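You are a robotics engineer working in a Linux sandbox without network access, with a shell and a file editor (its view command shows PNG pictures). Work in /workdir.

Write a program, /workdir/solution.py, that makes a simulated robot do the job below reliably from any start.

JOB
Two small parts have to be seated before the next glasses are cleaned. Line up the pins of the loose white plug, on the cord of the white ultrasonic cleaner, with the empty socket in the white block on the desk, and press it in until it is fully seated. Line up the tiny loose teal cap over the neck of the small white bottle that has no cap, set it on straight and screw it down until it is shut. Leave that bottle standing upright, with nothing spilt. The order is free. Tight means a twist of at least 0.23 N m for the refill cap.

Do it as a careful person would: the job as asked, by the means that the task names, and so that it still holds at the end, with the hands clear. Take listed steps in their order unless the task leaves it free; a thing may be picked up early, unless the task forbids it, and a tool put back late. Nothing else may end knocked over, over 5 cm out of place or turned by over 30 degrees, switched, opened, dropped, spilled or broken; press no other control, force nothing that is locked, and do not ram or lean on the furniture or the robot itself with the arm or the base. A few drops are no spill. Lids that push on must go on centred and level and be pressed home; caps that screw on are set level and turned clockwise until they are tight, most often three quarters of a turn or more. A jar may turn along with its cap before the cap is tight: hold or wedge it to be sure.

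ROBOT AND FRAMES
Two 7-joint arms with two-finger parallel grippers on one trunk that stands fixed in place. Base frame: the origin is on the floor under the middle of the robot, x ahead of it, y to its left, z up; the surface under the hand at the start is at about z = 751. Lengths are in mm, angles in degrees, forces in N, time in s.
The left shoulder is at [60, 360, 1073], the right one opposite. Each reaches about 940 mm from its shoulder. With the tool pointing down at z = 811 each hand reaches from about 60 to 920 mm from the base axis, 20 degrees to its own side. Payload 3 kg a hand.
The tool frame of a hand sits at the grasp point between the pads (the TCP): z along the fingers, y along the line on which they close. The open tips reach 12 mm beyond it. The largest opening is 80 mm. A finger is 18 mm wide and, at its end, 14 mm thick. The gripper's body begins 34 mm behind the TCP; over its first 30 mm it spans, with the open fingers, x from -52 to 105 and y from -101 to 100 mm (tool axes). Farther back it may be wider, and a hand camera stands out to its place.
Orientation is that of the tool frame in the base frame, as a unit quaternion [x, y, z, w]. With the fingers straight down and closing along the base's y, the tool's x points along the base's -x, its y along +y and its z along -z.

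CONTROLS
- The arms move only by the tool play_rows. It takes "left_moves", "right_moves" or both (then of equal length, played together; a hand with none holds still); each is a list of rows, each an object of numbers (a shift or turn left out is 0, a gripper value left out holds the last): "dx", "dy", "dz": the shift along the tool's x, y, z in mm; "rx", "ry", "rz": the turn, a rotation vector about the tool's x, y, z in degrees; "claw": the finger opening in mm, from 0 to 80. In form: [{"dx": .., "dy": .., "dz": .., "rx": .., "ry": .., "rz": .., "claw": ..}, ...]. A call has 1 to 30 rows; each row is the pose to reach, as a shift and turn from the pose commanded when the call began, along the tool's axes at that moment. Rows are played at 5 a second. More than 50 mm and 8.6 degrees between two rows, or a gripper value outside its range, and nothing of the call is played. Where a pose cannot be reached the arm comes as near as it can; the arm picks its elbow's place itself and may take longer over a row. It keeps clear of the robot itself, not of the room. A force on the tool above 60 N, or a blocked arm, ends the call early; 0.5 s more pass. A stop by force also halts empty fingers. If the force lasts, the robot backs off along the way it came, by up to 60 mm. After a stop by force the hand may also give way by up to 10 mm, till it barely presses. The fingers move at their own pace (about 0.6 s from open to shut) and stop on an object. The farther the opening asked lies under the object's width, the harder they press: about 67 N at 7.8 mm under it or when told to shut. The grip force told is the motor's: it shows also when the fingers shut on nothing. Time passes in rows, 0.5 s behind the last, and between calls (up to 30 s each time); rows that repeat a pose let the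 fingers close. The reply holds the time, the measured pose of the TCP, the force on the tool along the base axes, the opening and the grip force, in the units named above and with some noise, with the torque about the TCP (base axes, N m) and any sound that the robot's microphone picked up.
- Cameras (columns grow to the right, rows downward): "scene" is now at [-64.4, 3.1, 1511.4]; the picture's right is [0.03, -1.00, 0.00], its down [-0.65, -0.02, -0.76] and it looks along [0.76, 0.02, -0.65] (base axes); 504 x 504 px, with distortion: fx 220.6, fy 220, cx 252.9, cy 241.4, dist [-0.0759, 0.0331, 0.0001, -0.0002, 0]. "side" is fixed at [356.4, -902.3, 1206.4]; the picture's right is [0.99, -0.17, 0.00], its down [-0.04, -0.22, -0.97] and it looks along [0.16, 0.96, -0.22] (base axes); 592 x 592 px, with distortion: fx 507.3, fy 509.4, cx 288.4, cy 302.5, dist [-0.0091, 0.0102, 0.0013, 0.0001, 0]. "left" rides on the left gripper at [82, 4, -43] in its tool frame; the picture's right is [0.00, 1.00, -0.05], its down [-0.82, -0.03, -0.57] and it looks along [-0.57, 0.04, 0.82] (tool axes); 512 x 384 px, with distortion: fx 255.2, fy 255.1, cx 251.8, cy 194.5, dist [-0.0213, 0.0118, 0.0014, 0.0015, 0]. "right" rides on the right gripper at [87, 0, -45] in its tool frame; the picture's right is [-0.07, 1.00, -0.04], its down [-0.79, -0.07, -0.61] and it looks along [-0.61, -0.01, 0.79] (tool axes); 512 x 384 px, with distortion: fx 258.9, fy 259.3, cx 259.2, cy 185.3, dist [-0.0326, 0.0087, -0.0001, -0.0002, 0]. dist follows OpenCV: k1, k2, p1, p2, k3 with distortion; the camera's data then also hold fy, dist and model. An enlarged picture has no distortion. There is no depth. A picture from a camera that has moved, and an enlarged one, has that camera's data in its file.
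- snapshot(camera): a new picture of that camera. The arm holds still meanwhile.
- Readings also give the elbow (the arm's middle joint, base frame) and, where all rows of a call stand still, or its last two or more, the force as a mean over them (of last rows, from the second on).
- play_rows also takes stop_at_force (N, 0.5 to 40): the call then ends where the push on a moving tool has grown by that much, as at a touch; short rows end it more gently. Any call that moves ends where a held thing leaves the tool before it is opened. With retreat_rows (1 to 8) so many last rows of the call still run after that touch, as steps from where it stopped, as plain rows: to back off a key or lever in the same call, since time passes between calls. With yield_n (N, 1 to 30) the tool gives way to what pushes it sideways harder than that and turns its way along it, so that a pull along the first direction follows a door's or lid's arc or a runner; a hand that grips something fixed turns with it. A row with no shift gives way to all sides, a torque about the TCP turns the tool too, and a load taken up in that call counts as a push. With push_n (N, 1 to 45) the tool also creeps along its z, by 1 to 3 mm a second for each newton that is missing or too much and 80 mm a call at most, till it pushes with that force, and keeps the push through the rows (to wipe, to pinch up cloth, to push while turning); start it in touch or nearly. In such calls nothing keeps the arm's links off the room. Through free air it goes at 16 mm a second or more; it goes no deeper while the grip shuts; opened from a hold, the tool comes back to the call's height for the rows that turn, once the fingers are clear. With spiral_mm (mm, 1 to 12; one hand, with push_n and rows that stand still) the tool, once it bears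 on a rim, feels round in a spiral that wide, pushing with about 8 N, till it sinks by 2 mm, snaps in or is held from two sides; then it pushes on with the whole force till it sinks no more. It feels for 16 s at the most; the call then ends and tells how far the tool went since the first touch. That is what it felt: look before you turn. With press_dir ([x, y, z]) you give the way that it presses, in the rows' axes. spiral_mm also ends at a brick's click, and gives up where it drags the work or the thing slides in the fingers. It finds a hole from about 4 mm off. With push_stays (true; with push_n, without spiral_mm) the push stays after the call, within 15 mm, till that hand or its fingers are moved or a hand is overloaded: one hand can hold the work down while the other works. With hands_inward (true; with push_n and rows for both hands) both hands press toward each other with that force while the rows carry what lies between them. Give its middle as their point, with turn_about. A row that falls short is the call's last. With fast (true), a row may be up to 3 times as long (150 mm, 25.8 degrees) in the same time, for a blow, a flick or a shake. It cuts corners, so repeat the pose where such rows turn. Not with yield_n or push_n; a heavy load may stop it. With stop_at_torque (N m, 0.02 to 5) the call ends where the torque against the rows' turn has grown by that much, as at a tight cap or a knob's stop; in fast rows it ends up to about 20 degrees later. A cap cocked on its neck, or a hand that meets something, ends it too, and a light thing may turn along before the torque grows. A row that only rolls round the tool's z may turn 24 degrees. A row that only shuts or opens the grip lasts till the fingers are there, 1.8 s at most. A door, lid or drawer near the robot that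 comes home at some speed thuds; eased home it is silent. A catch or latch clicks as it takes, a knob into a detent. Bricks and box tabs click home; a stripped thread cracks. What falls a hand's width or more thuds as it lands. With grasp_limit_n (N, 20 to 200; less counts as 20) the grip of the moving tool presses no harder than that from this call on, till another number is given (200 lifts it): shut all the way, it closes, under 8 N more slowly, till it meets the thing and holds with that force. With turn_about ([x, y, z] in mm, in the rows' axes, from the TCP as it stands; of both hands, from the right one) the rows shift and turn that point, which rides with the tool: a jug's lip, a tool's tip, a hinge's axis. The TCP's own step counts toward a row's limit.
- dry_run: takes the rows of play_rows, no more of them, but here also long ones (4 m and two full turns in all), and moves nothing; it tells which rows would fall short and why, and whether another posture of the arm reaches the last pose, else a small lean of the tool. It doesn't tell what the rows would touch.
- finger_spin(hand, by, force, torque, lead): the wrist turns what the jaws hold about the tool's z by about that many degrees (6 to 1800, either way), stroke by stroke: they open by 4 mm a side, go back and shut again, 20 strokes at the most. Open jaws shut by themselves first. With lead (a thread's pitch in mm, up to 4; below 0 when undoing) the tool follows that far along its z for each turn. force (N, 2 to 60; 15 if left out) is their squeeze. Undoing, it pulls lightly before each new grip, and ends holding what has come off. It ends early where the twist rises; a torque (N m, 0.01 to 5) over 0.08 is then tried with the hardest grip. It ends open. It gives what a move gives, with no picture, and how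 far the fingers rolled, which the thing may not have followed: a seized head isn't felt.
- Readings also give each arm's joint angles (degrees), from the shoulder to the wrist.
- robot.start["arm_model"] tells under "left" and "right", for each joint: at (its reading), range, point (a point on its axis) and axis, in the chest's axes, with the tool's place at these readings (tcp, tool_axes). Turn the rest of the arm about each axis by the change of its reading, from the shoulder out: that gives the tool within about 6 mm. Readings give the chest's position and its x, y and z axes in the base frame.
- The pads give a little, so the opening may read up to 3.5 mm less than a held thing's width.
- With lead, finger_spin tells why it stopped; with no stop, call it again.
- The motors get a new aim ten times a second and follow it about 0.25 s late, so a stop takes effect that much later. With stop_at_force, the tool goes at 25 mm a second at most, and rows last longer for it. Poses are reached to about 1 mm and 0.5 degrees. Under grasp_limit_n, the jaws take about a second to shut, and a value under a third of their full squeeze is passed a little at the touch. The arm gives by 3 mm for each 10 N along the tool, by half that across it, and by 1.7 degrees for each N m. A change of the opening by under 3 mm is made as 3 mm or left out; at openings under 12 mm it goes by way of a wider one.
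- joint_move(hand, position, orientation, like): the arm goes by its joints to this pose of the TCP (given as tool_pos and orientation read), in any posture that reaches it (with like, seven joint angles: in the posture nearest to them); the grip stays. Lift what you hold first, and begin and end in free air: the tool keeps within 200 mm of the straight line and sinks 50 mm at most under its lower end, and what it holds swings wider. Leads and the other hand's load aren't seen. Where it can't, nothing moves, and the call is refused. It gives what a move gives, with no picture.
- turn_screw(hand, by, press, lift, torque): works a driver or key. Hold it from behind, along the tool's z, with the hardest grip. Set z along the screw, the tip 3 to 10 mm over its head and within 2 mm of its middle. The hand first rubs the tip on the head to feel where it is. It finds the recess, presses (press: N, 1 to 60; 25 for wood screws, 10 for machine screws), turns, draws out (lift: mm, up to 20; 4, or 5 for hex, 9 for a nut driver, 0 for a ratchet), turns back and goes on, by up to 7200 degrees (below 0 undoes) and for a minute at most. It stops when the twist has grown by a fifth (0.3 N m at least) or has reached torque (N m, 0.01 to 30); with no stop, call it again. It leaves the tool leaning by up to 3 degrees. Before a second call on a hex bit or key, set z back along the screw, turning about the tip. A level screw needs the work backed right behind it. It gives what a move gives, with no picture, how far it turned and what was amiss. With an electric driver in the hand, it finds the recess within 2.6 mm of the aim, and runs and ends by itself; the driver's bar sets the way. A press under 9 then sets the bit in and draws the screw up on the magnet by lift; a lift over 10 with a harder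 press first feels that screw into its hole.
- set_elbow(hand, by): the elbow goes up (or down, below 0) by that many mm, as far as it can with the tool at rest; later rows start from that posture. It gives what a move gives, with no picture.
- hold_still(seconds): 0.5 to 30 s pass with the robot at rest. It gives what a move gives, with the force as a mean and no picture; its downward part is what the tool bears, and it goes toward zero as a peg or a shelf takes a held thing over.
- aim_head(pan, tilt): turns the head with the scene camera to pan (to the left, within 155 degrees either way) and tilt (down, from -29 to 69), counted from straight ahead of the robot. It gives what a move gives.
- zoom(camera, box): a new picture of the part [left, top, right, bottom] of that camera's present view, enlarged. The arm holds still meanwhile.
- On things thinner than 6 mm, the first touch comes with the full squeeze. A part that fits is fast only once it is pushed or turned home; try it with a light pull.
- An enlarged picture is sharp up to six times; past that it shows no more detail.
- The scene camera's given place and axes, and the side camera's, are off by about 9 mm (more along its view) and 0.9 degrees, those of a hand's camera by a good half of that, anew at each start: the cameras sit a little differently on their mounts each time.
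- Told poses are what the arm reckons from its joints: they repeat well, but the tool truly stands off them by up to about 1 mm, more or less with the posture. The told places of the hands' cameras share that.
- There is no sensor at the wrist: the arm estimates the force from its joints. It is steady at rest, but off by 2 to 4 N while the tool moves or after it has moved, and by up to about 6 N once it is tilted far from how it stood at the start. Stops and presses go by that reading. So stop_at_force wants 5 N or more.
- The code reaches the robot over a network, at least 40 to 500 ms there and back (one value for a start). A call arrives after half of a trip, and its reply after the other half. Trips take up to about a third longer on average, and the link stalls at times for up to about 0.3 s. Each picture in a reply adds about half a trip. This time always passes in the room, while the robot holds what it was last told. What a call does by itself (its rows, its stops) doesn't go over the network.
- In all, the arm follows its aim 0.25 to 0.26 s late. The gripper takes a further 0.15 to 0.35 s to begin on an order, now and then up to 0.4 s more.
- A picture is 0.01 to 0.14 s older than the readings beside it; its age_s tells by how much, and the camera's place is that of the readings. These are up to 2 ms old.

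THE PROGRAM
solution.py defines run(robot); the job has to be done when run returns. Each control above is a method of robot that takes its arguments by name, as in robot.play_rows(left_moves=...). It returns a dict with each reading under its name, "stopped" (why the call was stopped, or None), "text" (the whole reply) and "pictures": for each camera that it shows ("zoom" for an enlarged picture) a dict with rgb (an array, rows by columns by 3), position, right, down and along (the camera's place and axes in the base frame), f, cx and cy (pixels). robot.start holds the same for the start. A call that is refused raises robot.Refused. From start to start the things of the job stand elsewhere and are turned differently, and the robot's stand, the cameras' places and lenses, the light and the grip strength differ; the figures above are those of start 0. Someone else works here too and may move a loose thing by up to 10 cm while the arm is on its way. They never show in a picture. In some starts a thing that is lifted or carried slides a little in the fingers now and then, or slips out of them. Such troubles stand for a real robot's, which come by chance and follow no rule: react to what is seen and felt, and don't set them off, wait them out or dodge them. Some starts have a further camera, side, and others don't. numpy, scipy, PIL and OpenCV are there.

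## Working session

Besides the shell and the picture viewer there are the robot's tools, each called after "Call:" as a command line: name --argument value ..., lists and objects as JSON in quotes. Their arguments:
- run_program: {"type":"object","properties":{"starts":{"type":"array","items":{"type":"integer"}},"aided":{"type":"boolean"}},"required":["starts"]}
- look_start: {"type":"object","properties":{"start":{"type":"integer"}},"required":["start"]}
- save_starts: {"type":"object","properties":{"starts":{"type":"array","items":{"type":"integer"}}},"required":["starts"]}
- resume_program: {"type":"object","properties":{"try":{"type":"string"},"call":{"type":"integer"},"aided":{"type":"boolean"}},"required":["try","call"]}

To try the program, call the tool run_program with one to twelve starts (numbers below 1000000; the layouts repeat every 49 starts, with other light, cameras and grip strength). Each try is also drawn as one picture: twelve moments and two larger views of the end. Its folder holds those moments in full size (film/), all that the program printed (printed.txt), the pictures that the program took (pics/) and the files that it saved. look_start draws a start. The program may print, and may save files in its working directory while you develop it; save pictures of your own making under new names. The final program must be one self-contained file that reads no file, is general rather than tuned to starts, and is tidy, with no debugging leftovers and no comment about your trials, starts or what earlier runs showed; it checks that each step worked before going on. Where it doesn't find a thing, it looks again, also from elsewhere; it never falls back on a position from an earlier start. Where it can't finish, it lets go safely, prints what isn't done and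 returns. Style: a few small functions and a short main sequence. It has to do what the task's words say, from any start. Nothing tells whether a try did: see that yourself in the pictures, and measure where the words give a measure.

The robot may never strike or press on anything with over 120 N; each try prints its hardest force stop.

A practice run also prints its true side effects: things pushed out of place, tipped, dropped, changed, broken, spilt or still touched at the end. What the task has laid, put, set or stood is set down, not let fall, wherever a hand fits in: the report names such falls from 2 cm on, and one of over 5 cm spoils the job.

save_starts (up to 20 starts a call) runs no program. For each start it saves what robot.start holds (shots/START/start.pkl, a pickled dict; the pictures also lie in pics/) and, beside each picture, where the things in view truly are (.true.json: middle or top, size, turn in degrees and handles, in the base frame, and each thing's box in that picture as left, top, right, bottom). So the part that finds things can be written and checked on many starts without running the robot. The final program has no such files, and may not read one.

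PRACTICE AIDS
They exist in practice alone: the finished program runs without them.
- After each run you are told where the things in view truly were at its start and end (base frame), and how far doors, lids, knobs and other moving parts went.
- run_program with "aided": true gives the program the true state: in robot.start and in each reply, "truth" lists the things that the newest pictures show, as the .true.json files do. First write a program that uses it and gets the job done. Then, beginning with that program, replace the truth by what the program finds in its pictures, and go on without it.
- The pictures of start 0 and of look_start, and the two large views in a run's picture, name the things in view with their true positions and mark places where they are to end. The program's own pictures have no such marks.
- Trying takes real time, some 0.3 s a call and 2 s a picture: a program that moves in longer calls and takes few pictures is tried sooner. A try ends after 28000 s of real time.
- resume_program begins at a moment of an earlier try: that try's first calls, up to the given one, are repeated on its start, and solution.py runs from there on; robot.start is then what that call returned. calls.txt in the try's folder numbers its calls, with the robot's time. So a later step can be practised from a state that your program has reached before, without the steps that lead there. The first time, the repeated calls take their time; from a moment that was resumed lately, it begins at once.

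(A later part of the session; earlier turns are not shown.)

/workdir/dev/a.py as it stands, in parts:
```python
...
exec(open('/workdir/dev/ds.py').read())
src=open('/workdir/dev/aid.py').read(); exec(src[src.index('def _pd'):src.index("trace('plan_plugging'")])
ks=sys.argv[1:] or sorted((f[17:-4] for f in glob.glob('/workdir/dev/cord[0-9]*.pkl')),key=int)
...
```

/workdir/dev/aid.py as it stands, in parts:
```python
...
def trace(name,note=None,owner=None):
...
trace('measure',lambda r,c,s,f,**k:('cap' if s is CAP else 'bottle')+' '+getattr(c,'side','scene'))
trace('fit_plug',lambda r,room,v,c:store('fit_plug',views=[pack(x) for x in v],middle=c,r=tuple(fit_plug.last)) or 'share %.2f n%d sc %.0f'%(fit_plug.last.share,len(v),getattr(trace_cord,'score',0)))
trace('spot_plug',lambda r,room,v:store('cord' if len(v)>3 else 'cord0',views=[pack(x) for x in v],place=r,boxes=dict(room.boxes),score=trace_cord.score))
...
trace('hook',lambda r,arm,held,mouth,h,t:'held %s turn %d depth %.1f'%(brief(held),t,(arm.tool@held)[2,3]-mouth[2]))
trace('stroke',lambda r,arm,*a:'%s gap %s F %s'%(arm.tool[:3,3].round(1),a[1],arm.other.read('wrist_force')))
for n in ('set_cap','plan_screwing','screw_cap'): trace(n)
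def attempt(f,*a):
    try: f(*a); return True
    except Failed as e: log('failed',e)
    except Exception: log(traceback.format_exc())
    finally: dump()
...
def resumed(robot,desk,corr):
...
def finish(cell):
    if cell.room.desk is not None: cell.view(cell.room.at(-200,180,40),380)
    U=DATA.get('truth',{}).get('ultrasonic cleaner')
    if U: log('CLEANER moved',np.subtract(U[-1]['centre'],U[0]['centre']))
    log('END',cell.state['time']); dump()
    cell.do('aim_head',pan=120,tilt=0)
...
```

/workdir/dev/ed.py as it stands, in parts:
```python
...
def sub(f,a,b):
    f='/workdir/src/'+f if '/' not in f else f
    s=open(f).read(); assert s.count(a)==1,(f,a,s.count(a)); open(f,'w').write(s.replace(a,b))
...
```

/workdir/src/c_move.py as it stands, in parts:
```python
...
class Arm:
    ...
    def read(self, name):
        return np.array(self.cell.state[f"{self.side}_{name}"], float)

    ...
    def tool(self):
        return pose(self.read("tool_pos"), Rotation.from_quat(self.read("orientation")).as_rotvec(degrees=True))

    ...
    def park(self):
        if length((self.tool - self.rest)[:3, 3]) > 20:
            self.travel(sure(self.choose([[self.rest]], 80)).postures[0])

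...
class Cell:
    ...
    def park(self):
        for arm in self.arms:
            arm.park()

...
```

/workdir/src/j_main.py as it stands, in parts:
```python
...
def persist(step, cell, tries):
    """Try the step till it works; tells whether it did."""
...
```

```bash
cd /workdir && cat src/i_plugging.py src/j_main.py; cat dev/mk.sh dev/mkr.sh dev/t9.py dev/t15.py dev/t16.py dev/tidy.sh dev/res.sh dev/ed.py
```

```text
def reach_for_plug(plan, plug):
    """Follow the plan as far as its grasp, looking at the plug twice on the way in case it has moved."""
    _, arm, route, _ = begin([plan])
    arm.grip(PLUG_CLAW)
    seen = plug
    for stops in ([route[1], route[2] @ pose(-32 * UP)], [route[2]]):
        share, seen = fit(PLUG, seen, [arm.view(seen[:3, 3], 55)], (3, 3, 1, 4, 4, 4), (10, 7, 5, 4, 3, 2, 1.5, 1.5))
        moved = (seen @ inverse(plug) @ route[2] - route[2])[:3, 3] * (1, 1, 0)
        log('  confirm plug', round(share,2), (seen - plug)[:3, 3], turn_of(inverse(plug) @ seen))  # DEBUG
        if share < 0.55 or length(moved) > 15:
            arm.move(route[0], 15)
            raise Failed("the plug is no longer where it was seen")
        for stop in stops:
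            arm.approach(shifted(stop, moved))


def take_plug(arm, plug):
    """Close the fingers on the plug. Where they jam askew on its corners, turn them a little nearer to square."""
    arm.grip(0)
    if arm.read("finger_gap") > PLUG_WIDTH + 4:
        skew = (bearing(plug[:3, 1]) - heading_of(arm.tool) + 45) % 90 - 45
        arm.grip(PLUG_CLAW)
        arm.approach(about(arm.tool[:3, 3], 9 * np.sign(skew) * UP) @ arm.tool)
    arm.take(PLUG_WIDTH)


def shift_plug(plan, plug):
    """Lay the plug elsewhere, and let it go little by little so that its cord does not fling it."""
    _, arm, route, _ = plan
    reach_for_plug(plan, plug)
    try:
        take_plug(arm, plug)
        arm.put_down(route[3:-1])
        for claw in np.arange(arm.read("finger_gap"), PLUG_CLAW, 3.5)[1:]:
            arm.grip(claw)
    finally:
        arm.withdraw(PLUG_CLAW + 6, 75)


def drag_plug(plan):
    _, arm, route, _ = begin([plan])
    arm.grip(CORD_CLAW)
    arm.approach(route[1])
    try:
        arm.take(CORD_WIDTH, 30)
        arm.carry(route[2:-1])
    finally:
        arm.withdraw(CORD_CLAW, 75)


def plug_in_hand(arm, held):
    """The plug's pose in the hand, by a look whether it has tipped or slid. A roll shows only by the pins."""
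    view, pins = arm.view((arm.tool @ held)[:3, 3], 42), shows_pins(arm, held)
    guesses = [shifted(arm.tool, -slide * UP) @ pose(turn=(0, tip, 0)) @ held @ pose(turn=(0, roll, 0))
               for slide, tip, roll in itertools.product((0, 10, 20), (0, 15, -15), {0, 14 * pins, -14 * pins})]
    share, seen = best_fit(fit(PLUG, guess, [view], (0.5, 3, 3, 5, 4 * pins, 1), (6, 5, 4, 3, 2, 1.5, 1.2, 1))
                           for guess in guesses)
    plug = arm.tool @ held; d = inverse(plug) @ seen; log('  in hand', round(share,2), d[:3, 3], turn_of(d)); store('hand', view=pack(view), plug=plug, seen=seen, truth=tr().get(PN[0]), gap=arm.read('finger_gap'), tool=arm.tool)  # DEBUG
    if share < 0.62:
        raise Failed("the plug has slid in the fingers")
    return inverse(arm.tool) @ seen if share > 0.78 else held


def enter_socket(arm, held, seat):
    """Bring the pins of the held plug into the holes, far enough for it to stay there.

    A spiral search ends at full depth, so it is only used where the forearm has room for that.
    """
    outs, inward = np.array([4, 8, 11, 14]), -seat[:3, 2]

    def gap():
        return (inverse(seat) @ arm.tool @ held)[2, 3]

    for _ in range(3):
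        held = plug_in_hand(arm, held)
        routes = [seat @ pose(np.outer((50, 27, out), UP)) @ inverse(held) for out in outs]
        plan = arm.choose(routes, 44, -outs / 2, least=4, floor=-6, seeds=())
        if not plan:
            raise Failed("the plug has turned in the fingers")
        ready, near, home = plan.route
        deepest, _ = arm.kin.solve(plan.postures[-1:], routes[0][-1])
        log('  enter', (inverse(seat) @ home @ held)[2, 3].round(), deepest.round(), arm.clearance(deepest, 44, ["block"]))  # DEBUG
        arm.settle(near)
        show(arm, '  near', PN + ['socket'])  # DEBUG
        arm.move(home, 2, stop_at_force=8)
        show(arm, '  touch %.1f' % gap(), PN)  # DEBUG
        if gap() > 13.5 and arm.clearance(deepest, 44, skip=["block"])[0] > 4:
            arm.press(inward, 15, spiral_mm=5)
            show(arm, '  spiral %.1f' % gap(), PN)  # DEBUG
        arm.move(shifted(arm.tool, max(0, (home - arm.tool)[:3, 3] @ inward) * inward), 2, stop_at_force=15)
        show(arm, '  in %.1f' % gap(), PN)  # DEBUG
        if gap() < 15 and arm.holds():
            return
        arm.carry([ready])
    raise Failed("the pins did not find the holes")


def let_go(arm):
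    """Take the hand away from the plug. If it alone holds the plug, it first sets that down on the open desk."""
    if arm.holds(slack=40) and not arm.other.holds():
        routes = [[arm.tool, *(tool_pose(arm.cell.room.at(x, y, z), heading, lean) for z in (120, 15))]
                  for (x, y, _), heading, lean in itertools.product(SWING_SPOTS, range(0, 360, 30), (0, 30, -30))]
        merits = [-length(turn_of(inverse(now) @ above)) / 60 for now, above, _ in routes]
        with contextlib.suppress(Failed):
            arm.other.park()
            _, above, down = sure(arm.choose(routes, PLUG_CLAW, merits, seeds=())).route
            arm.move(above, 15)
            arm.put_down([down])
    arm.withdraw(PLUG_CLAW + 4, 100)


def insert_plug(plan, plug):
    """Carry the plug to the socket and leave it sticking there."""
    _, arm, route, _ = plan
    seat = seat_of(arm.cell.room)
    reach_for_plug(plan, plug)
    try:
        take_plug(arm, plug)
        if arm.other.holds():
            let_go(arm.other)
            arm.other.park()
        arm.carry(route[3:-1])
        enter_socket(arm, inverse(route[-2]) @ seat @ pose(50 * UP), seat)
    except TROUBLES:
        let_go(arm)
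        raise
    arm.withdraw(PLUG_CLAW, 70)


def plug_aloft(holder, plug):
    """The true pose of the plug that is held up between the hands, by a look from each."""
    def rated(slide, tip):
        guess = shifted(about(holder.tool[:3, 3], tip * holder.tool[:3, 1]) @ plug, -slide * UP)
        share, place = fit(PLUG, guess, views, (3, 3, 3, 5, 5, 5), (10, 7, 5, 4, 3, 2, 1.5, 1.5))
        return Fit(share - length(turn_of(inverse(plug) @ place)) / 200, place)

    views = [arm.view(plug[:3, 3], 55) for arm in holder.cell.arms]
    share, seen = best_fit(rated(*change) for change in itertools.product((0, 12), (0, 20, -20)))
    d = inverse(plug) @ seen; T = tr().get(PN[0]); log('  aloft', round(share, 2), d[:3, 3], turn_of(d), T and (T['centre'] - apply(seen, -9.5 * UP), T['tilt'], int(np.degrees(np.arccos(seen[2, 2]))))); store('aloft', views=[pack(v) for v in views], plug=plug, seen=seen, truth=T)  # DEBUG
    if share < 0.45:
        raise Failed("the plug has slid in the fingers")
    return seen


def pass_plug(handing, plug):
    """Hold the plug up for the left hand to take it by its pins. Gives its pose there."""
    _, offer, _, give, hold = handing
    right, left = give.arm, hold.arm
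    reach_for_plug(give, plug)
    try:
        take_plug(right, plug)
        right.carry(give.route[3:-1])
        hold = plan_holding(left.cell, offer) or hold
        left.grip(PINS_CLAW)
        left.travel(hold.postures[0])
        for stop in hold.route[1:]:
            plug = plug_aloft(right, offer)
            left.approach(plug @ inverse(offer) @ stop)
        left.take(PINS_WIDTH)
        return plug
    except TROUBLES:
        let_go(left)
        raise
    finally:
        let_go(right)


def lift_plug(handing, plug):
    """Take the plug by its upturned pins and hold it up where the right hand sees it. Gives its pose there."""
    _, offer, turn, _, hold = handing
    left = hold.arm
    reach_for_plug(hold, plug)
    try:
        left.take(PINS_WIDTH)
        left.carry(hold.route[3:])
        begin([plan_retaking(left.cell, offer, turn)])
        return offer
    except TROUBLES:
        let_go(left)
        raise


def hand_over(handing, plug):
    """Let the left hand hold the plug by its pins, for the right to take it as the socket needs it; and stick it in."""
    left, turn = handing.hold.arm, handing.turn
    plug = pass_plug(handing, plug) if handing.give else lift_plug(handing, plug)
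    try:
        plug = plug_aloft(left, plug)
        begin([plan_retaking(left.cell, plug, turn)])
        plug = plug_aloft(left, plug)
        insert_plug(sure(plan_retaking(left.cell, plug, turn)), plug)
    except TROUBLES:
        let_go(left)
        raise


def bring_plug(cell):
    """Lay the plug where it can be taken to the socket, if need be, and stick it in. Each round settles for less."""
    for bar in (-1.5, -3, -4.5, -6):
        plug, cord = find_plug(cell)
        cell.right.park()
        direct = plan_plugging(cell, plug, cord)
        if direct and direct.worth > bar:
            return insert_plug(direct, plug)
        handing = (plan_lifting if plug[2, 2] < -0.6 else plan_handing)(cell, plug, cord)
        if handing and handing.worth > bar:
            return hand_over(handing, plug)
        shift = plan_shifting(cell, plug, cord)
        if shift and shift.worth > 3 * bar:
            shift_plug(shift, plug)
        elif drag := plan_dragging(cell, cord):
            drag_plug(drag)
    raise Failed("the plug could not be laid within reach")


def press_plug(cell):
    """Press the plug home with the tips of the shut fingers, in small steps till it has snapped in and gives no more."""
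    room, routes, merits = cell.room, [], []
    inward = room.desk[:3, 0]
    for lean, heading, way_round in itertools.product((85, 75, 65), (0, 15, -15, 30), (1, -1)):
        tip = room.desk @ tool_pose((-23, 0, 80), heading + 90 - 90 * way_round, lean * way_round) @ pose(-12 * UP)
        routes.append([shifted(tip, ahead * inward) for ahead in (-60, 1)])
        merits.append(-((90 - lean) / 20) ** 2 - (heading / 20) ** 2 + way_round / 4)
    _, arm, route, _ = begin([arm.choose(routes, 0, merits, margin=20, least=3) for arm in cell.arms])
    log('  press with', arm.side, brief(route[0])); gap = lambda: (route[1] - arm.tool)[:3, 3] @ inward - 3  # DEBUG
    arm.grip(0, 20)
    try:
        arm.move(shifted(route[1], -16 * inward), 3, stop_at_force=6)
        show(arm, '  touch %.1f' % gap(), PN)  # DEBUG
        enough = 52
        for _ in range(60):
            stopped = arm.play([pose(1.3 * inward @ arm.tool[:3, :3])])
            show(arm, '  press %.1f' % gap(), PN)  # DEBUG
            force = -arm.read("wrist_force") @ inward
            if "snap" in cell.sounds:
                enough = np.clip(force + 11, 30, enough)
            if stopped or force > enough:
                return
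            if (arm.tool - route[1])[:3, 3] @ inward > 4:
                raise Failed("the plug is not in the socket")
    finally:
        arm.move(route[0], 10)
        show(arm, '  after', PN + ['socket'])  # DEBUG
        arm.grip(80)


def socket_is_empty(cell):
    cell.park()
    holes = cell.room.at(0, 0, 80)
    return find_holes(cell.view(holes, 70), holes[2]) is not None


def plug_in(cell):
    find_bottle(cell)
    if socket_is_empty(cell):
        cell.sounds = ""
        cell.room.boxes.pop("cord", None)
        bring_plug(cell)
    press_plug(cell)
    cell.room.boxes["cord"] = [(-165, 110, 0), (-60, 290, 90)]
    if "snap" not in cell.sounds or socket_is_empty(cell):
        raise Failed("the plug did not go home")


# ---------------------------------------------------------------- the job

def persist(step, cell, tries):
    """Try the step till it works; tells whether it did."""
    for count in range(tries):
        cell.variety = min(0.15 * count, 0.6)
        try:
            step(cell)
            return True
        except TROUBLES as trouble:
            print(f"{step.__name__}, try {count + 1}: {trouble}")
            log('TROUBLE', step.__name__, trouble, '' if isinstance(trouble, Failed) else traceback.format_exc()); dump()  # DEBUG
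    return False


def run(robot):
    cell = Cell(robot)
    ready = persist(survey, cell, 3)
    if not (ready and persist(plug_in, cell, 12)):
        print("Not done: the plug is not seated in the socket.")
    if not (ready and persist(shut_bottle, cell, 10)):
        print("Not done: the cap is not screwed tight on the bottle.")
    persist(Cell.park, cell, 3)
#!/bin/bash
# mk.sh test-file [src parts...]
cd /workdir; t=$1; cat src/[a-y]_*.py dev/aid.py $t > solution.py
#!/bin/bash
# mkr.sh test-file run-folder [index of the plug state]
cd /workdir; dev/mk.sh $1
python - $2 ${3:-0} >> solution.py <<'PY'
import sys,pickle
D=pickle.load(open(f'/workdir/runs/{sys.argv[1]}/data.pkl','rb'))
print('DESK=',D['desk'].tolist()); print('CORR=',{k:v.tolist() for k,v in D['corr'].items()})
if 'cord' in D:
    e=D['cord'][int(sys.argv[2])]; print('BOTTLE0=',[[float(x) for x in p] for p in e['boxes']['bottle']])
    if 'plug' in e: print('PLUG0=np.array(',e['plug'].tolist(),')'); print('CORD0=np.array(',e['r'].round(1).tolist(),')')
PY
_run=run
def run(robot):
    attempt(_run,robot); cell=CELL[0]
    if cell.room.desk is not None: cell.view(cell.room.at(-400,200,40),380)
    T=tr()
    if T: log('NOTE CAP',np.subtract(T['refill cap']['centre'],T['refill bottle']['centre']),'PLUG',np.subtract(T[PN[0]]['centre'],T['socket']['centre']))
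    finish(cell)
def run(robot):
    cell=resumed(robot,DESK,CORR); cell.room.boxes['bottle']=BOTTLE0
    def go():
        cell.park(); h=plan_handing(cell,PLUG0,CORD0); hand_over(h,PLUG0)
        press_plug(cell); cell.park()
    attempt(go); finish(cell)
def run(robot):
    cell=resumed(robot,DESK,CORR); cell.room.boxes['bottle']=BOTTLE0; cell.left.width=PINS_WIDTH
    trace('choose',None,Arm)
    def go():
        let_go(cell.left); cell.park()
    attempt(go); finish(cell)
#!/bin/bash
cd /workdir; cat src/[a-y]_*.py | grep -v '# DEBUG' > solution.py; python -m pyflakes solution.py 2>/dev/null; wc -l solution.py
#!/bin/bash
cd /workdir/runs; for d in $1*; do echo "== $d $(grep -c shift_plug $d/log.txt)sh $(grep -c drag_plug $d/log.txt)dr $(grep -c ' hook ' $d/log.txt)hk $(grep -E '^(NOTE|CLEANER|END)' $d/log.txt | tr -s ' ' | tr '\n' ' ') leant:$(grep -o 'leant on something, up to [0-9]*' $d/long.txt | awk '{print $NF}' | sort -n | tail -1) thud:$(grep -c thud $d/long.txt)"; grep -E "TROUBLE|Traceback|Error" $d/log.txt | cut -c1-150; done
import re
def sub(f,a,b):
    f='/workdir/src/'+f if '/' not in f else f
    s=open(f).read(); assert s.count(a)==1,(f,a,s.count(a)); open(f,'w').write(s.replace(a,b))
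def func(f,name,new):
    f='/workdir/src/'+f if '/' not in f else f
    s=open(f).read(); i=s.index('def %s('%name); m=re.compile(r'\n\n\n(?=\S)|\n*\Z').search(s,i); open(f,'w').write(s[:i]+new.strip('\n')+s[m.start():])

def drop(f,name):
    f='/workdir/src/'+f; s=open(f).read(); i=s.index('def %s('%name); m=re.compile(r'\n\n\n(?=\S)').search(s,i); open(f,'w').write(s[:i]+s[m.end():])
```

```bash
cd /workdir && python - <<'E'
exec(open('dev/ed.py').read())
sub('/workdir/dev/aid.py',"trace('fit_plug',lambda r,room,v,c:","trace('fit_plug',lambda r,room,v,c,sp:")
sub('/workdir/dev/aid.py',"(arm.tool[:3,3].round(1),a[1],","(arm.tool[:3,3].round(1),a[2],")
E
cat > dev/t17.py <<'E'
def run(robot):
    cell=resumed(robot,DESK,CORR); cell.room.boxes['bottle']=BOTTLE0
    def go():
        persist(plug_in,cell,3); cell.park()
    attempt(go); finish(cell)
E
cat runs/091_start556/log.txt | cut -c1-220 | head -70; sed -n 285,310p runs/091_start556/calls.txt | cut -c1-160
```

```text
#54 survey  socket [ 919.2 -171.7  819.6] yaw -90.7 [ 1.5 -2.3 -1.3  0.8  0.4  0.4] [-1.7  3.5 -1.5 -0.2 -0.1 -0.1] [ 1.6 -0.4  6.6 -0.1 -0.3  0.2] n=10 (6s)
#56 measure Fit(0.97 [504.   45.3 739.6] z[0. 0. 1.] h180) bottle scene 
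#57 find_bottle [503.99  45.26 739.6 ] | False  
#58 socket_is_empty True  
#71 spot_plug [703.57   6.29 771.25]  
#86 spot_plug [703.86   7.75 771.93]  
#86 fit_plug [695.8   3.9 768.3] z[-0.47 -0.55  0.7 ] h-99 share 0.92 n4 sc 96 
#86 find_plug [695.8   3.9 768.3] z[-0.47 -0.55  0.7 ] h-99 | arr(120, 3)  (14s)
#91 plan_plugging  NONE 
#91 plan_handing Plan(-1.01 h) [646.6 -18.3 982.4] z[-0.19 -0.98  0.  ] h-101 {ENDH l30 r48 h0.0 a-0 w-1} hold 2.6 (21s)
  confirm plug 0.95 [-0.07 -0.2   0.7 ] [-0.14  1.47 -0.06]
  confirm plug 0.94 [-0.21 -0.13  0.8 ] [-0.15  2.34 -0.3 ]
  aloft 0.79 [ 1.06 -0.92  0.83] [-1.21 -3.96  0.27] (array([-0.66,  0.12, -0.73]), 90, 93)
  aloft 0.82 [ 0.72 -0.83  0.83] [-0.26 -0.94  0.28] (array([-0.22,  0.02,  0.02]), 90, 90)
  aloft 0.89 [ 0.64 -0.15  0.19] [-0.66  2.15  0.68] (array([-0.5 ,  0.27, -0.19]), 90, 88)
  confirm plug 0.97 [-0.09  0.04 -0.08] [ 0.64 -1.48 -0.24]
  confirm plug 0.93 [ 3.43  0.94 -0.61] [-2.65 -0.74 -2.48]
  in hand 0.96 [-0.22  2.88  1.68] [-7.15 -1.43 -0.33]
#183 insert_plug FAILED the plug has turned in the fingers
#185 hand_over FAILED the plug has turned in the fingers
TROUBLE plug_in the plug has turned in the fingers 
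#193 measure Fit(0.98 [504.   45.3 739.6] z[0. 0. 1.] h180) bottle scene 
#194 find_bottle [504.01  45.31 739.6 ] | False  
#195 socket_is_empty True  
#208 spot_plug [697.99 -99.74 773.53]  
#223 spot_plug [695.88 -94.73 771.53]  
#223 fit_plug [ 701.3 -102.3  762. ] z[-0.94  0.02  0.33] h-2 share 0.96 n4 sc 91 
#223 find_plug [ 701.3 -102.3  762. ] z[-0.94  0.02  0.33] h-2 | arr(120, 3)  (12s)
#228 plan_plugging  NONE 
#228 plan_handing Plan(-0.02 h) [685.4 -73.8 924.6] z[-0.51 -0.86  0.  ] h59 {END l35 r-36 h0.0 a0 w-299} hold 1.5 (24s)
  confirm plug 0.95 [ 0.03 -0.13  0.3 ] [ 0.65 -0.17  0.49]
  confirm plug 0.92 [ 0.62 -0.1   0.88] [0.58 2.09 0.86]
  aloft 0.83 [-0.56 -0.01 -0.24] [1.4  1.74 1.21] (array([-0.55, -0.41,  0.54]), 89, 91)
  aloft 0.89 [-0.69  0.31 -0.2 ] [0.5  3.45 1.04] (array([-0.68, -0.27,  0.14]), 89, 93)
  aloft 0.59 [6.16 5.61 2.31] [-15.58  -8.79  -4.44] (array([-0.18, -2.66,  8.73]), 92, 84)
  confirm plug 0.55 [ 0.16 -1.53  5.51] [-6.7 -9.7  5.1]
#289 insert_plug FAILED the plug is no longer where it was seen
#299 hand_over FAILED the plug is no longer where it was seen
TROUBLE plug_in the plug is no longer where it was seen 
#306 measure Fit(0.98 [504.1  45.3 739.6] z[0. 0. 1.] h180) bottle scene 
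#307 find_bottle [504.07  45.27 739.6 ] | False  
#308 socket_is_empty True  
#321 spot_plug [677.57 -40.71 769.82]  
#339 spot_plug [678.56 -36.24 765.35]  
#339 fit_plug [691.2 -42.1 757.6] z[-0.22  0.06 -0.97] h76 share 0.89 n4 sc 78 
#339 find_plug [691.2 -42.1 757.6] z[-0.22  0.06 -0.97] h76 | arr(120, 3)  (11s)
#344 plan_plugging  NONE 
#344 plan_handing   (5s)
#344 plan_shifting Plan(-6.05 right [ 29.  35.   1. 105. -24.  30.  64.] [713.5 -52.1 833.9] z[ 0.29 -0.   -0.96] h180) {side l17 r-180 h0.0 a0 w14} 
#344 plan_dragging Plan(2.84 right [ 20.  34.  14. 100. -11.  47. -52.] [664.1 -35.4 877.9] z[-0. -0. -1.] h-71)  
#361 drag_plug   
#378 spot_plug [717.62 -63.66 766.35]  
#397 spot_plug [716.74 -62.61 765.24]  
#397 fit_plug [731.  -65.  756.1] z[-0.17 -0.01 -0.99] h89 share 0.85 n4 sc 77 
#397 find_plug [731.  -65.  756.1] z[-0.17 -0.01 -0.99] h89 | arr(120, 3)  (14s)
#402 plan_plugging  NONE 
#402 plan_handing   (6s)
#402 plan_shifting Plan(-5.96 left [ 32.  46.   3.  88. -24.  31.  53.] [709.9 -65.1 831.6] z[ 0.35 -0.01 -0.94] h-178) {side l20 r-180 h0.0 a0 w2} 
  confirm plug 0.84 [-2.45  0.3   0.9 ] [-2.79  1.69 -0.05]
  confirm plug 0.62 [-1.65 -0.11 -0.3 ] [ 3.17 -0.14  2.58]
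#436 shift_plug   
#455 spot_plug [726.82 -69.78 765.47]  
#471 spot_plug [728.02 -68.16 764.07]  
#471 fit_plug [739.4 -67.  756.5] z[-0.19 -0.02 -0.98] h95 share 0.88 n4 sc 88 
#471 find_plug [739.4 -67.  756.5] z[-0.19 -0.02 -0.98] h95 | arr(120, 3)  (12s)
#476 plan_plugging  NONE 
#476 plan_handing   (6s)
#476 plan_shifting Plan(-5.91 right [ 25.  37.  -1. 104. -16.  22.  34.] [660.5 -51.8 832.5] z[ 0.31 -0.1  -0.95] h163) {side l19 r-180 h0.0 a-0 w-22} 
  confirm plug 0.9 [0.44 0.02 0.13] [0.97 0.73 0.8 ]
  confirm plug 0.62 [ 0.14 -0.04  0.32] [-0.41 -0.32  1.76]
285 438.6 s joint_move
286 440.7 s joint_move
287 441.9 s play_rows
288 441.9 s zoom
289 442.7 s play_rows
290 444.6 s joint_move
291 446.5 s joint_move
292 448.1 s joint_move
293 450.0 s joint_move
294 452.3 s joint_move
295 453.4 s joint_move
296 457.2 s play_rows
297 461.2 s play_rows
298 462.6 s play_rows
299 464.7 s play_rows
300 466.5 s joint_move
301 467.9 s joint_move
302 469.3 s joint_move
303 470.7 s joint_move
304 472.6 s joint_move
305 472.6 s zoom
306 472.8 s zoom
307 472.9 s zoom
308 472.9 s zoom
309 473.1 s zoom
310 475.1 s joint_move
```

```bash
cd /workdir && dev/mkr.sh dev/t17.py 091_start556 && tail -c 600 solution.py | head -5 | cut -c1-200; python -c "import ast;ast.parse(open('/workdir/solution.py').read())"
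```

```text
4, 45.2, 745.2], [776.5, 48.4, 745.4], [776.6, 51.7, 745.7], [776.9, 54.9, 745.9], [777.1, 58.2, 746.1], [777.4, 61.4, 746.2], [777.5, 64.7, 746.3], [777.5, 67.9, 746.3], [777.4, 71.2, 746.3], [777.2,
```

Call:
resume_program --try "091_start556" --call 299 --aided true

```text
start 556: the program ran to its end; ended at 684 s after 169 calls; force stops 0; side effects: none; picture: runs/092_start556/film.png
truly, at the start (base frame, mm): ultrasonic cleaner plug middle [700.0, 9.0, 763.0], turned 101.0 degrees; socket middle [919.0, -172.0, 820.0], turned -91.0 degrees; refill bottle middle [505.0, 48.0, 792.0], turned 152.0 degrees; cleaner start button middle [676.0, 166.0, 824.0], slid to -0.0 (shut 0.0, open 2.0); cleaner lid middle [738.0, 226.0, 834.0], turned to -0.0 degrees (shut 0.0, open 98.0); keyboard middle [916.0, 139.0, 1030.0], turned -90.0 degrees; refill cap middle [536.0, -66.0, 748.0], turned -110.0 degrees; ultrasonic cleaner middle [727.0, 226.0, 783.0], turned -91.0 degrees; refill cap middle [666.0, 534.0, 841.0], turned -137.0 degrees
truly, at the end (base frame, mm): ultrasonic cleaner plug middle [906.0, -171.0, 820.0], turned -91.0 degrees; socket middle [919.0, -172.0, 820.0], turned -91.0 degrees; refill bottle middle [505.0, 48.0, 792.0], turned 152.0 degrees; measuring jug middle [502.0, 658.0, 813.0], turned -38.0 degrees
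truly, parts that move: cleaner start button slides from 0 (shut) to 2 (open) mm: -0 at the start, -0 to -0 on the way, -0 at the end; cleaner lid turns from 0 (shut) to 98 (open) degrees: -0 at the start, -0 to -0 on the way, -0 at the end; reading glasses left temple turns from 84 (shut) to 0 (open) degrees: 0 at the start, 0 to 0 on the way, 0 at the end; desk lamp switch slides from 0 (shut) to 2 (open) mm: -0 at the start, -0 to -0 on the way, -0 at the end; reading glasses right temple turns from 88 (shut) to 0 (open) degrees: 0 at the start, 0 to 0 on the way, 0 at the end; top pedestal drawer slides from 0 (shut) to 455 (open) mm: 0 at the start, 0 to 0 on the way, 0 at the end; computer power button slides from 0 (shut) to 2 (open) mm: -0 at the start, -0 to -0 on the way, -0 at the end
```

```bash
cd /workdir && cut -c1-220 runs/092_start556/log.txt
```

```text
#7 measure Fit(0.98 [504.   45.2 739.6] z[0. 0. 1.] h180) bottle scene 
#8 find_bottle [503.96  45.22 739.6 ] | False  
#9 socket_is_empty True  
#22 spot_plug [678.07 -37.29 768.2 ]  
#37 spot_plug [678.14 -35.32 767.64]  
#37 fit_plug Fit(0.89 [691.1 -41.8 757.4] z[-0.22  0.06 -0.97] h76) share 0.89 n4 sc 80 
#37 find_plug [691.1 -41.8 757.4] z[-0.22  0.06 -0.97] h76 | arr(120, 3)  (11s)
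#42 plan_plugging  NONE 
#42 plan_lifting Plan(4.27 h) [685.4 -73.8 924.6] z[-0.51 -0.86  0.  ] h59 {side^ l11 r180 h0.0 a0 w-166} hold 1.8 
  confirm plug 0.93 [0.92 0.43 1.73] [1.04 0.34 0.11]
  confirm plug 0.92 [0.93 0.29 1.12] [ 0.38 -0.13  0.02]
  aloft 0.83 [0.5  0.24 1.96] [-1.8  -6.94  0.23] (array([-0.16,  1.4 ,  1.05]), 90, 83)
  aloft 0.76 [ 0.59  0.05 -1.54] [-5.41  6.74  2.73] (array([-0.12, -0.31,  0.73]), 90, 89)
  confirm plug 0.93 [-1.03  1.08  0.44] [ 2.75  0.6  -2.96]
  confirm plug 0.94 [-0.89  0.36  0.98] [ 2.38 -0.03 -3.14]
  in hand 0.99 [-0.22 -2.28 -2.18] [15.75  0.72 -0.55]
  enter 4.0 [[   3.   65.   15.   64.  -45.   26. -137.]] (array([11.33]), array([93.91]))
  near 632.0 [864.8, -170.4, 828.9] F [0.0, 3.0, 0.2] gap 36.0 ([880.0, -170.0, 821.0], -91.0, 90) ([919.0, -172.0, 820.0], -91.0, 90)
  touch 5.9 635.5 [885.6, -171.7, 828.3] F [1.1, 3.8, -0.4] gap 36.0 ([900.0, -172.0, 820.0], -91.0, 90)
  in 5.9 636.2 [885.6, -171.6, 828.4] F [-7.4, 2.1, 2.2] gap 36.0 ([900.0, -172.0, 820.0], -91.0, 90)
#128 insert_plug   
#128 hand_over   
  press with right [ 813.3 -170.4  820.6] z[ 1.   -0.01 -0.09] h-1
  touch 12.8 654.5 [858.5, -171.8, 820.6] F [1.0, 1.5, -0.8] gap 0.0 ([900.0, -171.0, 821.0], -91.0, 89)
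  press 12.0 655.3 [859.3, -171.9, 820.5] F [1.0, 1.5, -0.5] gap 0.0 ([900.0, -171.0, 821.0], -91.0, 89)
  press 10.3 656.0 [861.0, -171.6, 820.7] F [0.9, 2.0, -0.7] gap 0.0 ([900.0, -171.0, 821.0], -91.0, 89)
  press 9.2 656.8 [862.1, -171.6, 820.7] F [1.2, 2.5, -0.8] gap 0.0 ([900.0, -171.0, 821.0], -91.0, 89)
  press 8.3 657.5 [863.0, -171.6, 820.8] F [1.2, 2.3, -0.3] gap 0.0 ([900.0, -171.0, 821.0], -91.0, 89)
  press 6.6 658.3 [864.7, -171.4, 821.0] F [0.9, 1.9, -0.3] gap 0.0 ([900.0, -171.0, 821.0], -91.0, 89)
  press 5.6 659.0 [865.7, -171.6, 820.9] F [0.5, 1.7, 0.3] gap 0.0 ([900.0, -172.0, 821.0], -91.0, 89)
  press 5.4 659.8 [865.9, -171.5, 821.0] F [-1.8, 1.8, 0.5] gap 0.0 ([900.0, -171.0, 821.0], -91.0, 89)
  press 5.1 660.5 [866.2, -171.1, 821.0] F [-7.8, 1.3, 1.6] gap 0.0 ([900.0, -171.0, 821.0], -92.0, 89)
  press 4.6 661.3 [866.7, -171.0, 820.7] F [-9.6, 1.1, 1.8] gap 0.0 ([901.0, -171.0, 821.0], -92.0, 89)
  press 4.4 662.0 [866.9, -171.1, 820.7] F [-10.5, 1.9, 2.3] gap 0.0 ([901.0, -171.0, 821.0], -92.0, 89)
  press 3.3 662.8 [868.0, -170.6, 820.6] F [-12.3, 1.1, 3.3] gap 0.0 ([902.0, -171.0, 821.0], -92.0, 90)
  press 1.9 663.5 [869.4, -170.6, 820.3] F [-11.9, 1.5, 4.7] gap 0.0 ([903.0, -171.0, 820.0], -92.0, 90)
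   #149 play_ r 664.3 [870.6, -170.7, 820.2] F [-12.2, 1.6, 4.4] Tz 0.0 -0.36 gap 0.0 27.8 [  42.   70.  -37.   73. -142.   34.    7.]  ['heard: snap']
  press 0.7 664.3 [870.6, -170.7, 820.2] F [-12.2, 1.6, 4.4] gap 0.0 ([905.0, -171.0, 820.0], -92.0, 90)
  press 0.1 665.0 [871.2, -171.0, 820.3] F [-14.6, 1.2, 4.6] gap 0.0 ([905.0, -171.0, 820.0], -92.0, 90)
  press -0.0 665.8 [871.3, -171.0, 820.3] F [-16.8, -0.5, 5.5] gap 0.0 ([905.0, -171.0, 820.0], -92.0, 90)
  press -0.4 666.5 [871.7, -171.5, 820.2] F [-22.5, -1.2, 6.5] gap 0.0 ([906.0, -171.0, 820.0], -91.0, 90)
  press -0.4 667.3 [871.7, -171.5, 820.2] F [-25.8, -1.4, 7.1] gap 0.0 ([906.0, -171.0, 820.0], -91.0, 90)
  press -0.4 668.0 [871.7, -171.5, 820.2] F [-29.0, -1.8, 7.7] gap 0.0 ([906.0, -171.0, 820.0], -91.0, 90)
  press -0.4 668.8 [871.7, -171.4, 820.3] F [-32.6, -2.0, 8.9] gap 0.0 ([906.0, -171.0, 820.0], -91.0, 90)
  after 670.7 [824.2, -170.5, 821.2] F [-0.2, 1.5, 0.5] gap 0.0 ([906.0, -171.0, 820.0], -91.0, 90) ([919.0, -172.0, 820.0], -91.0, 90)
#157 press_plug   
#164 socket_is_empty False  
CLEANER moved [-10.  -3.   0.]
END 681.5
```

View /workdir/runs/092_start556/film.png

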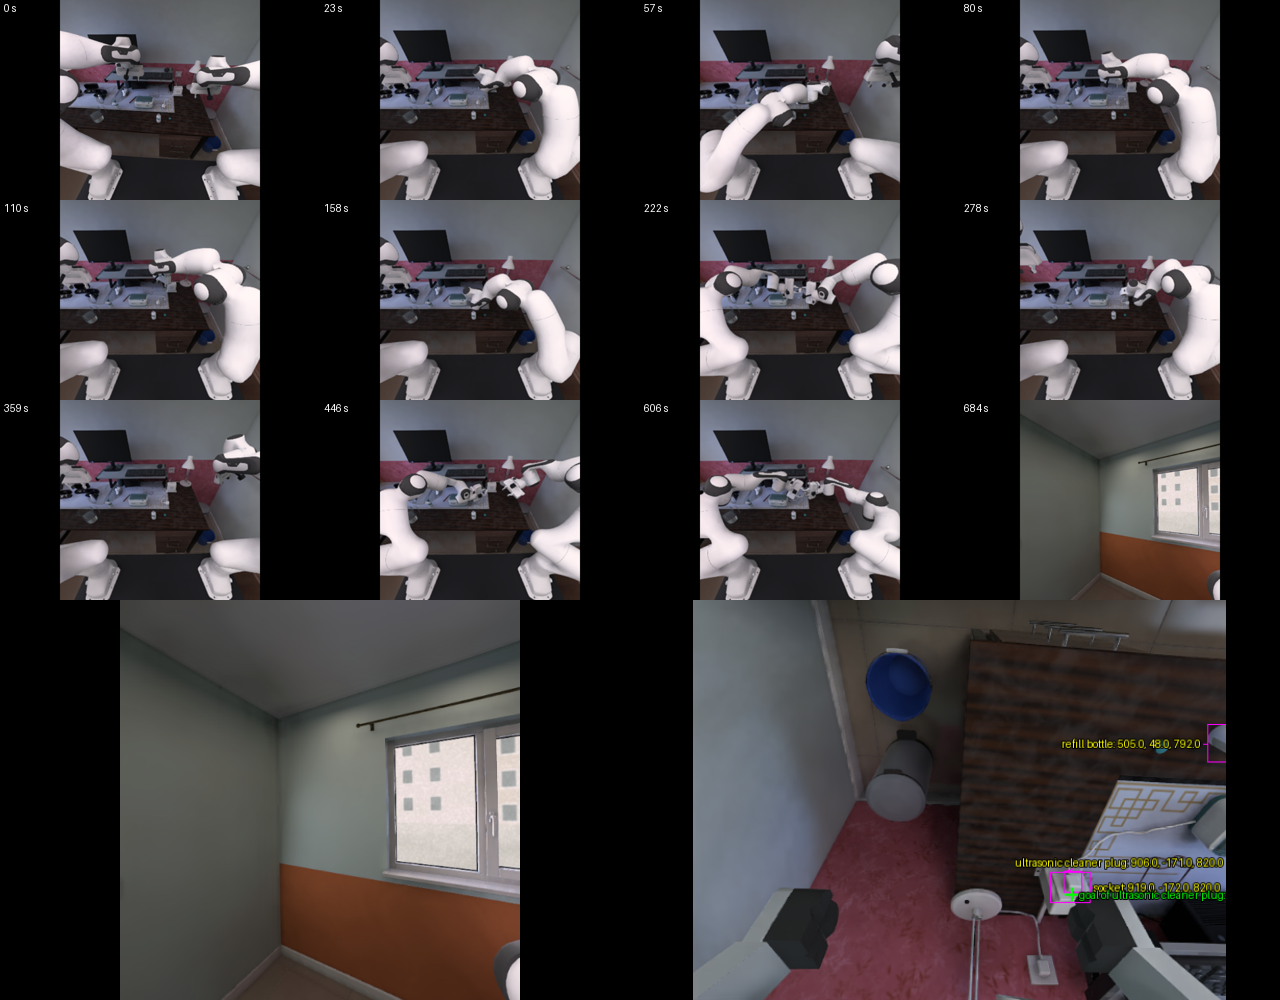

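```bash
cd /workdir && cp -r src src_bak_092 && dev/mk.sh dev/t9.py
```

```text
(no output)
```

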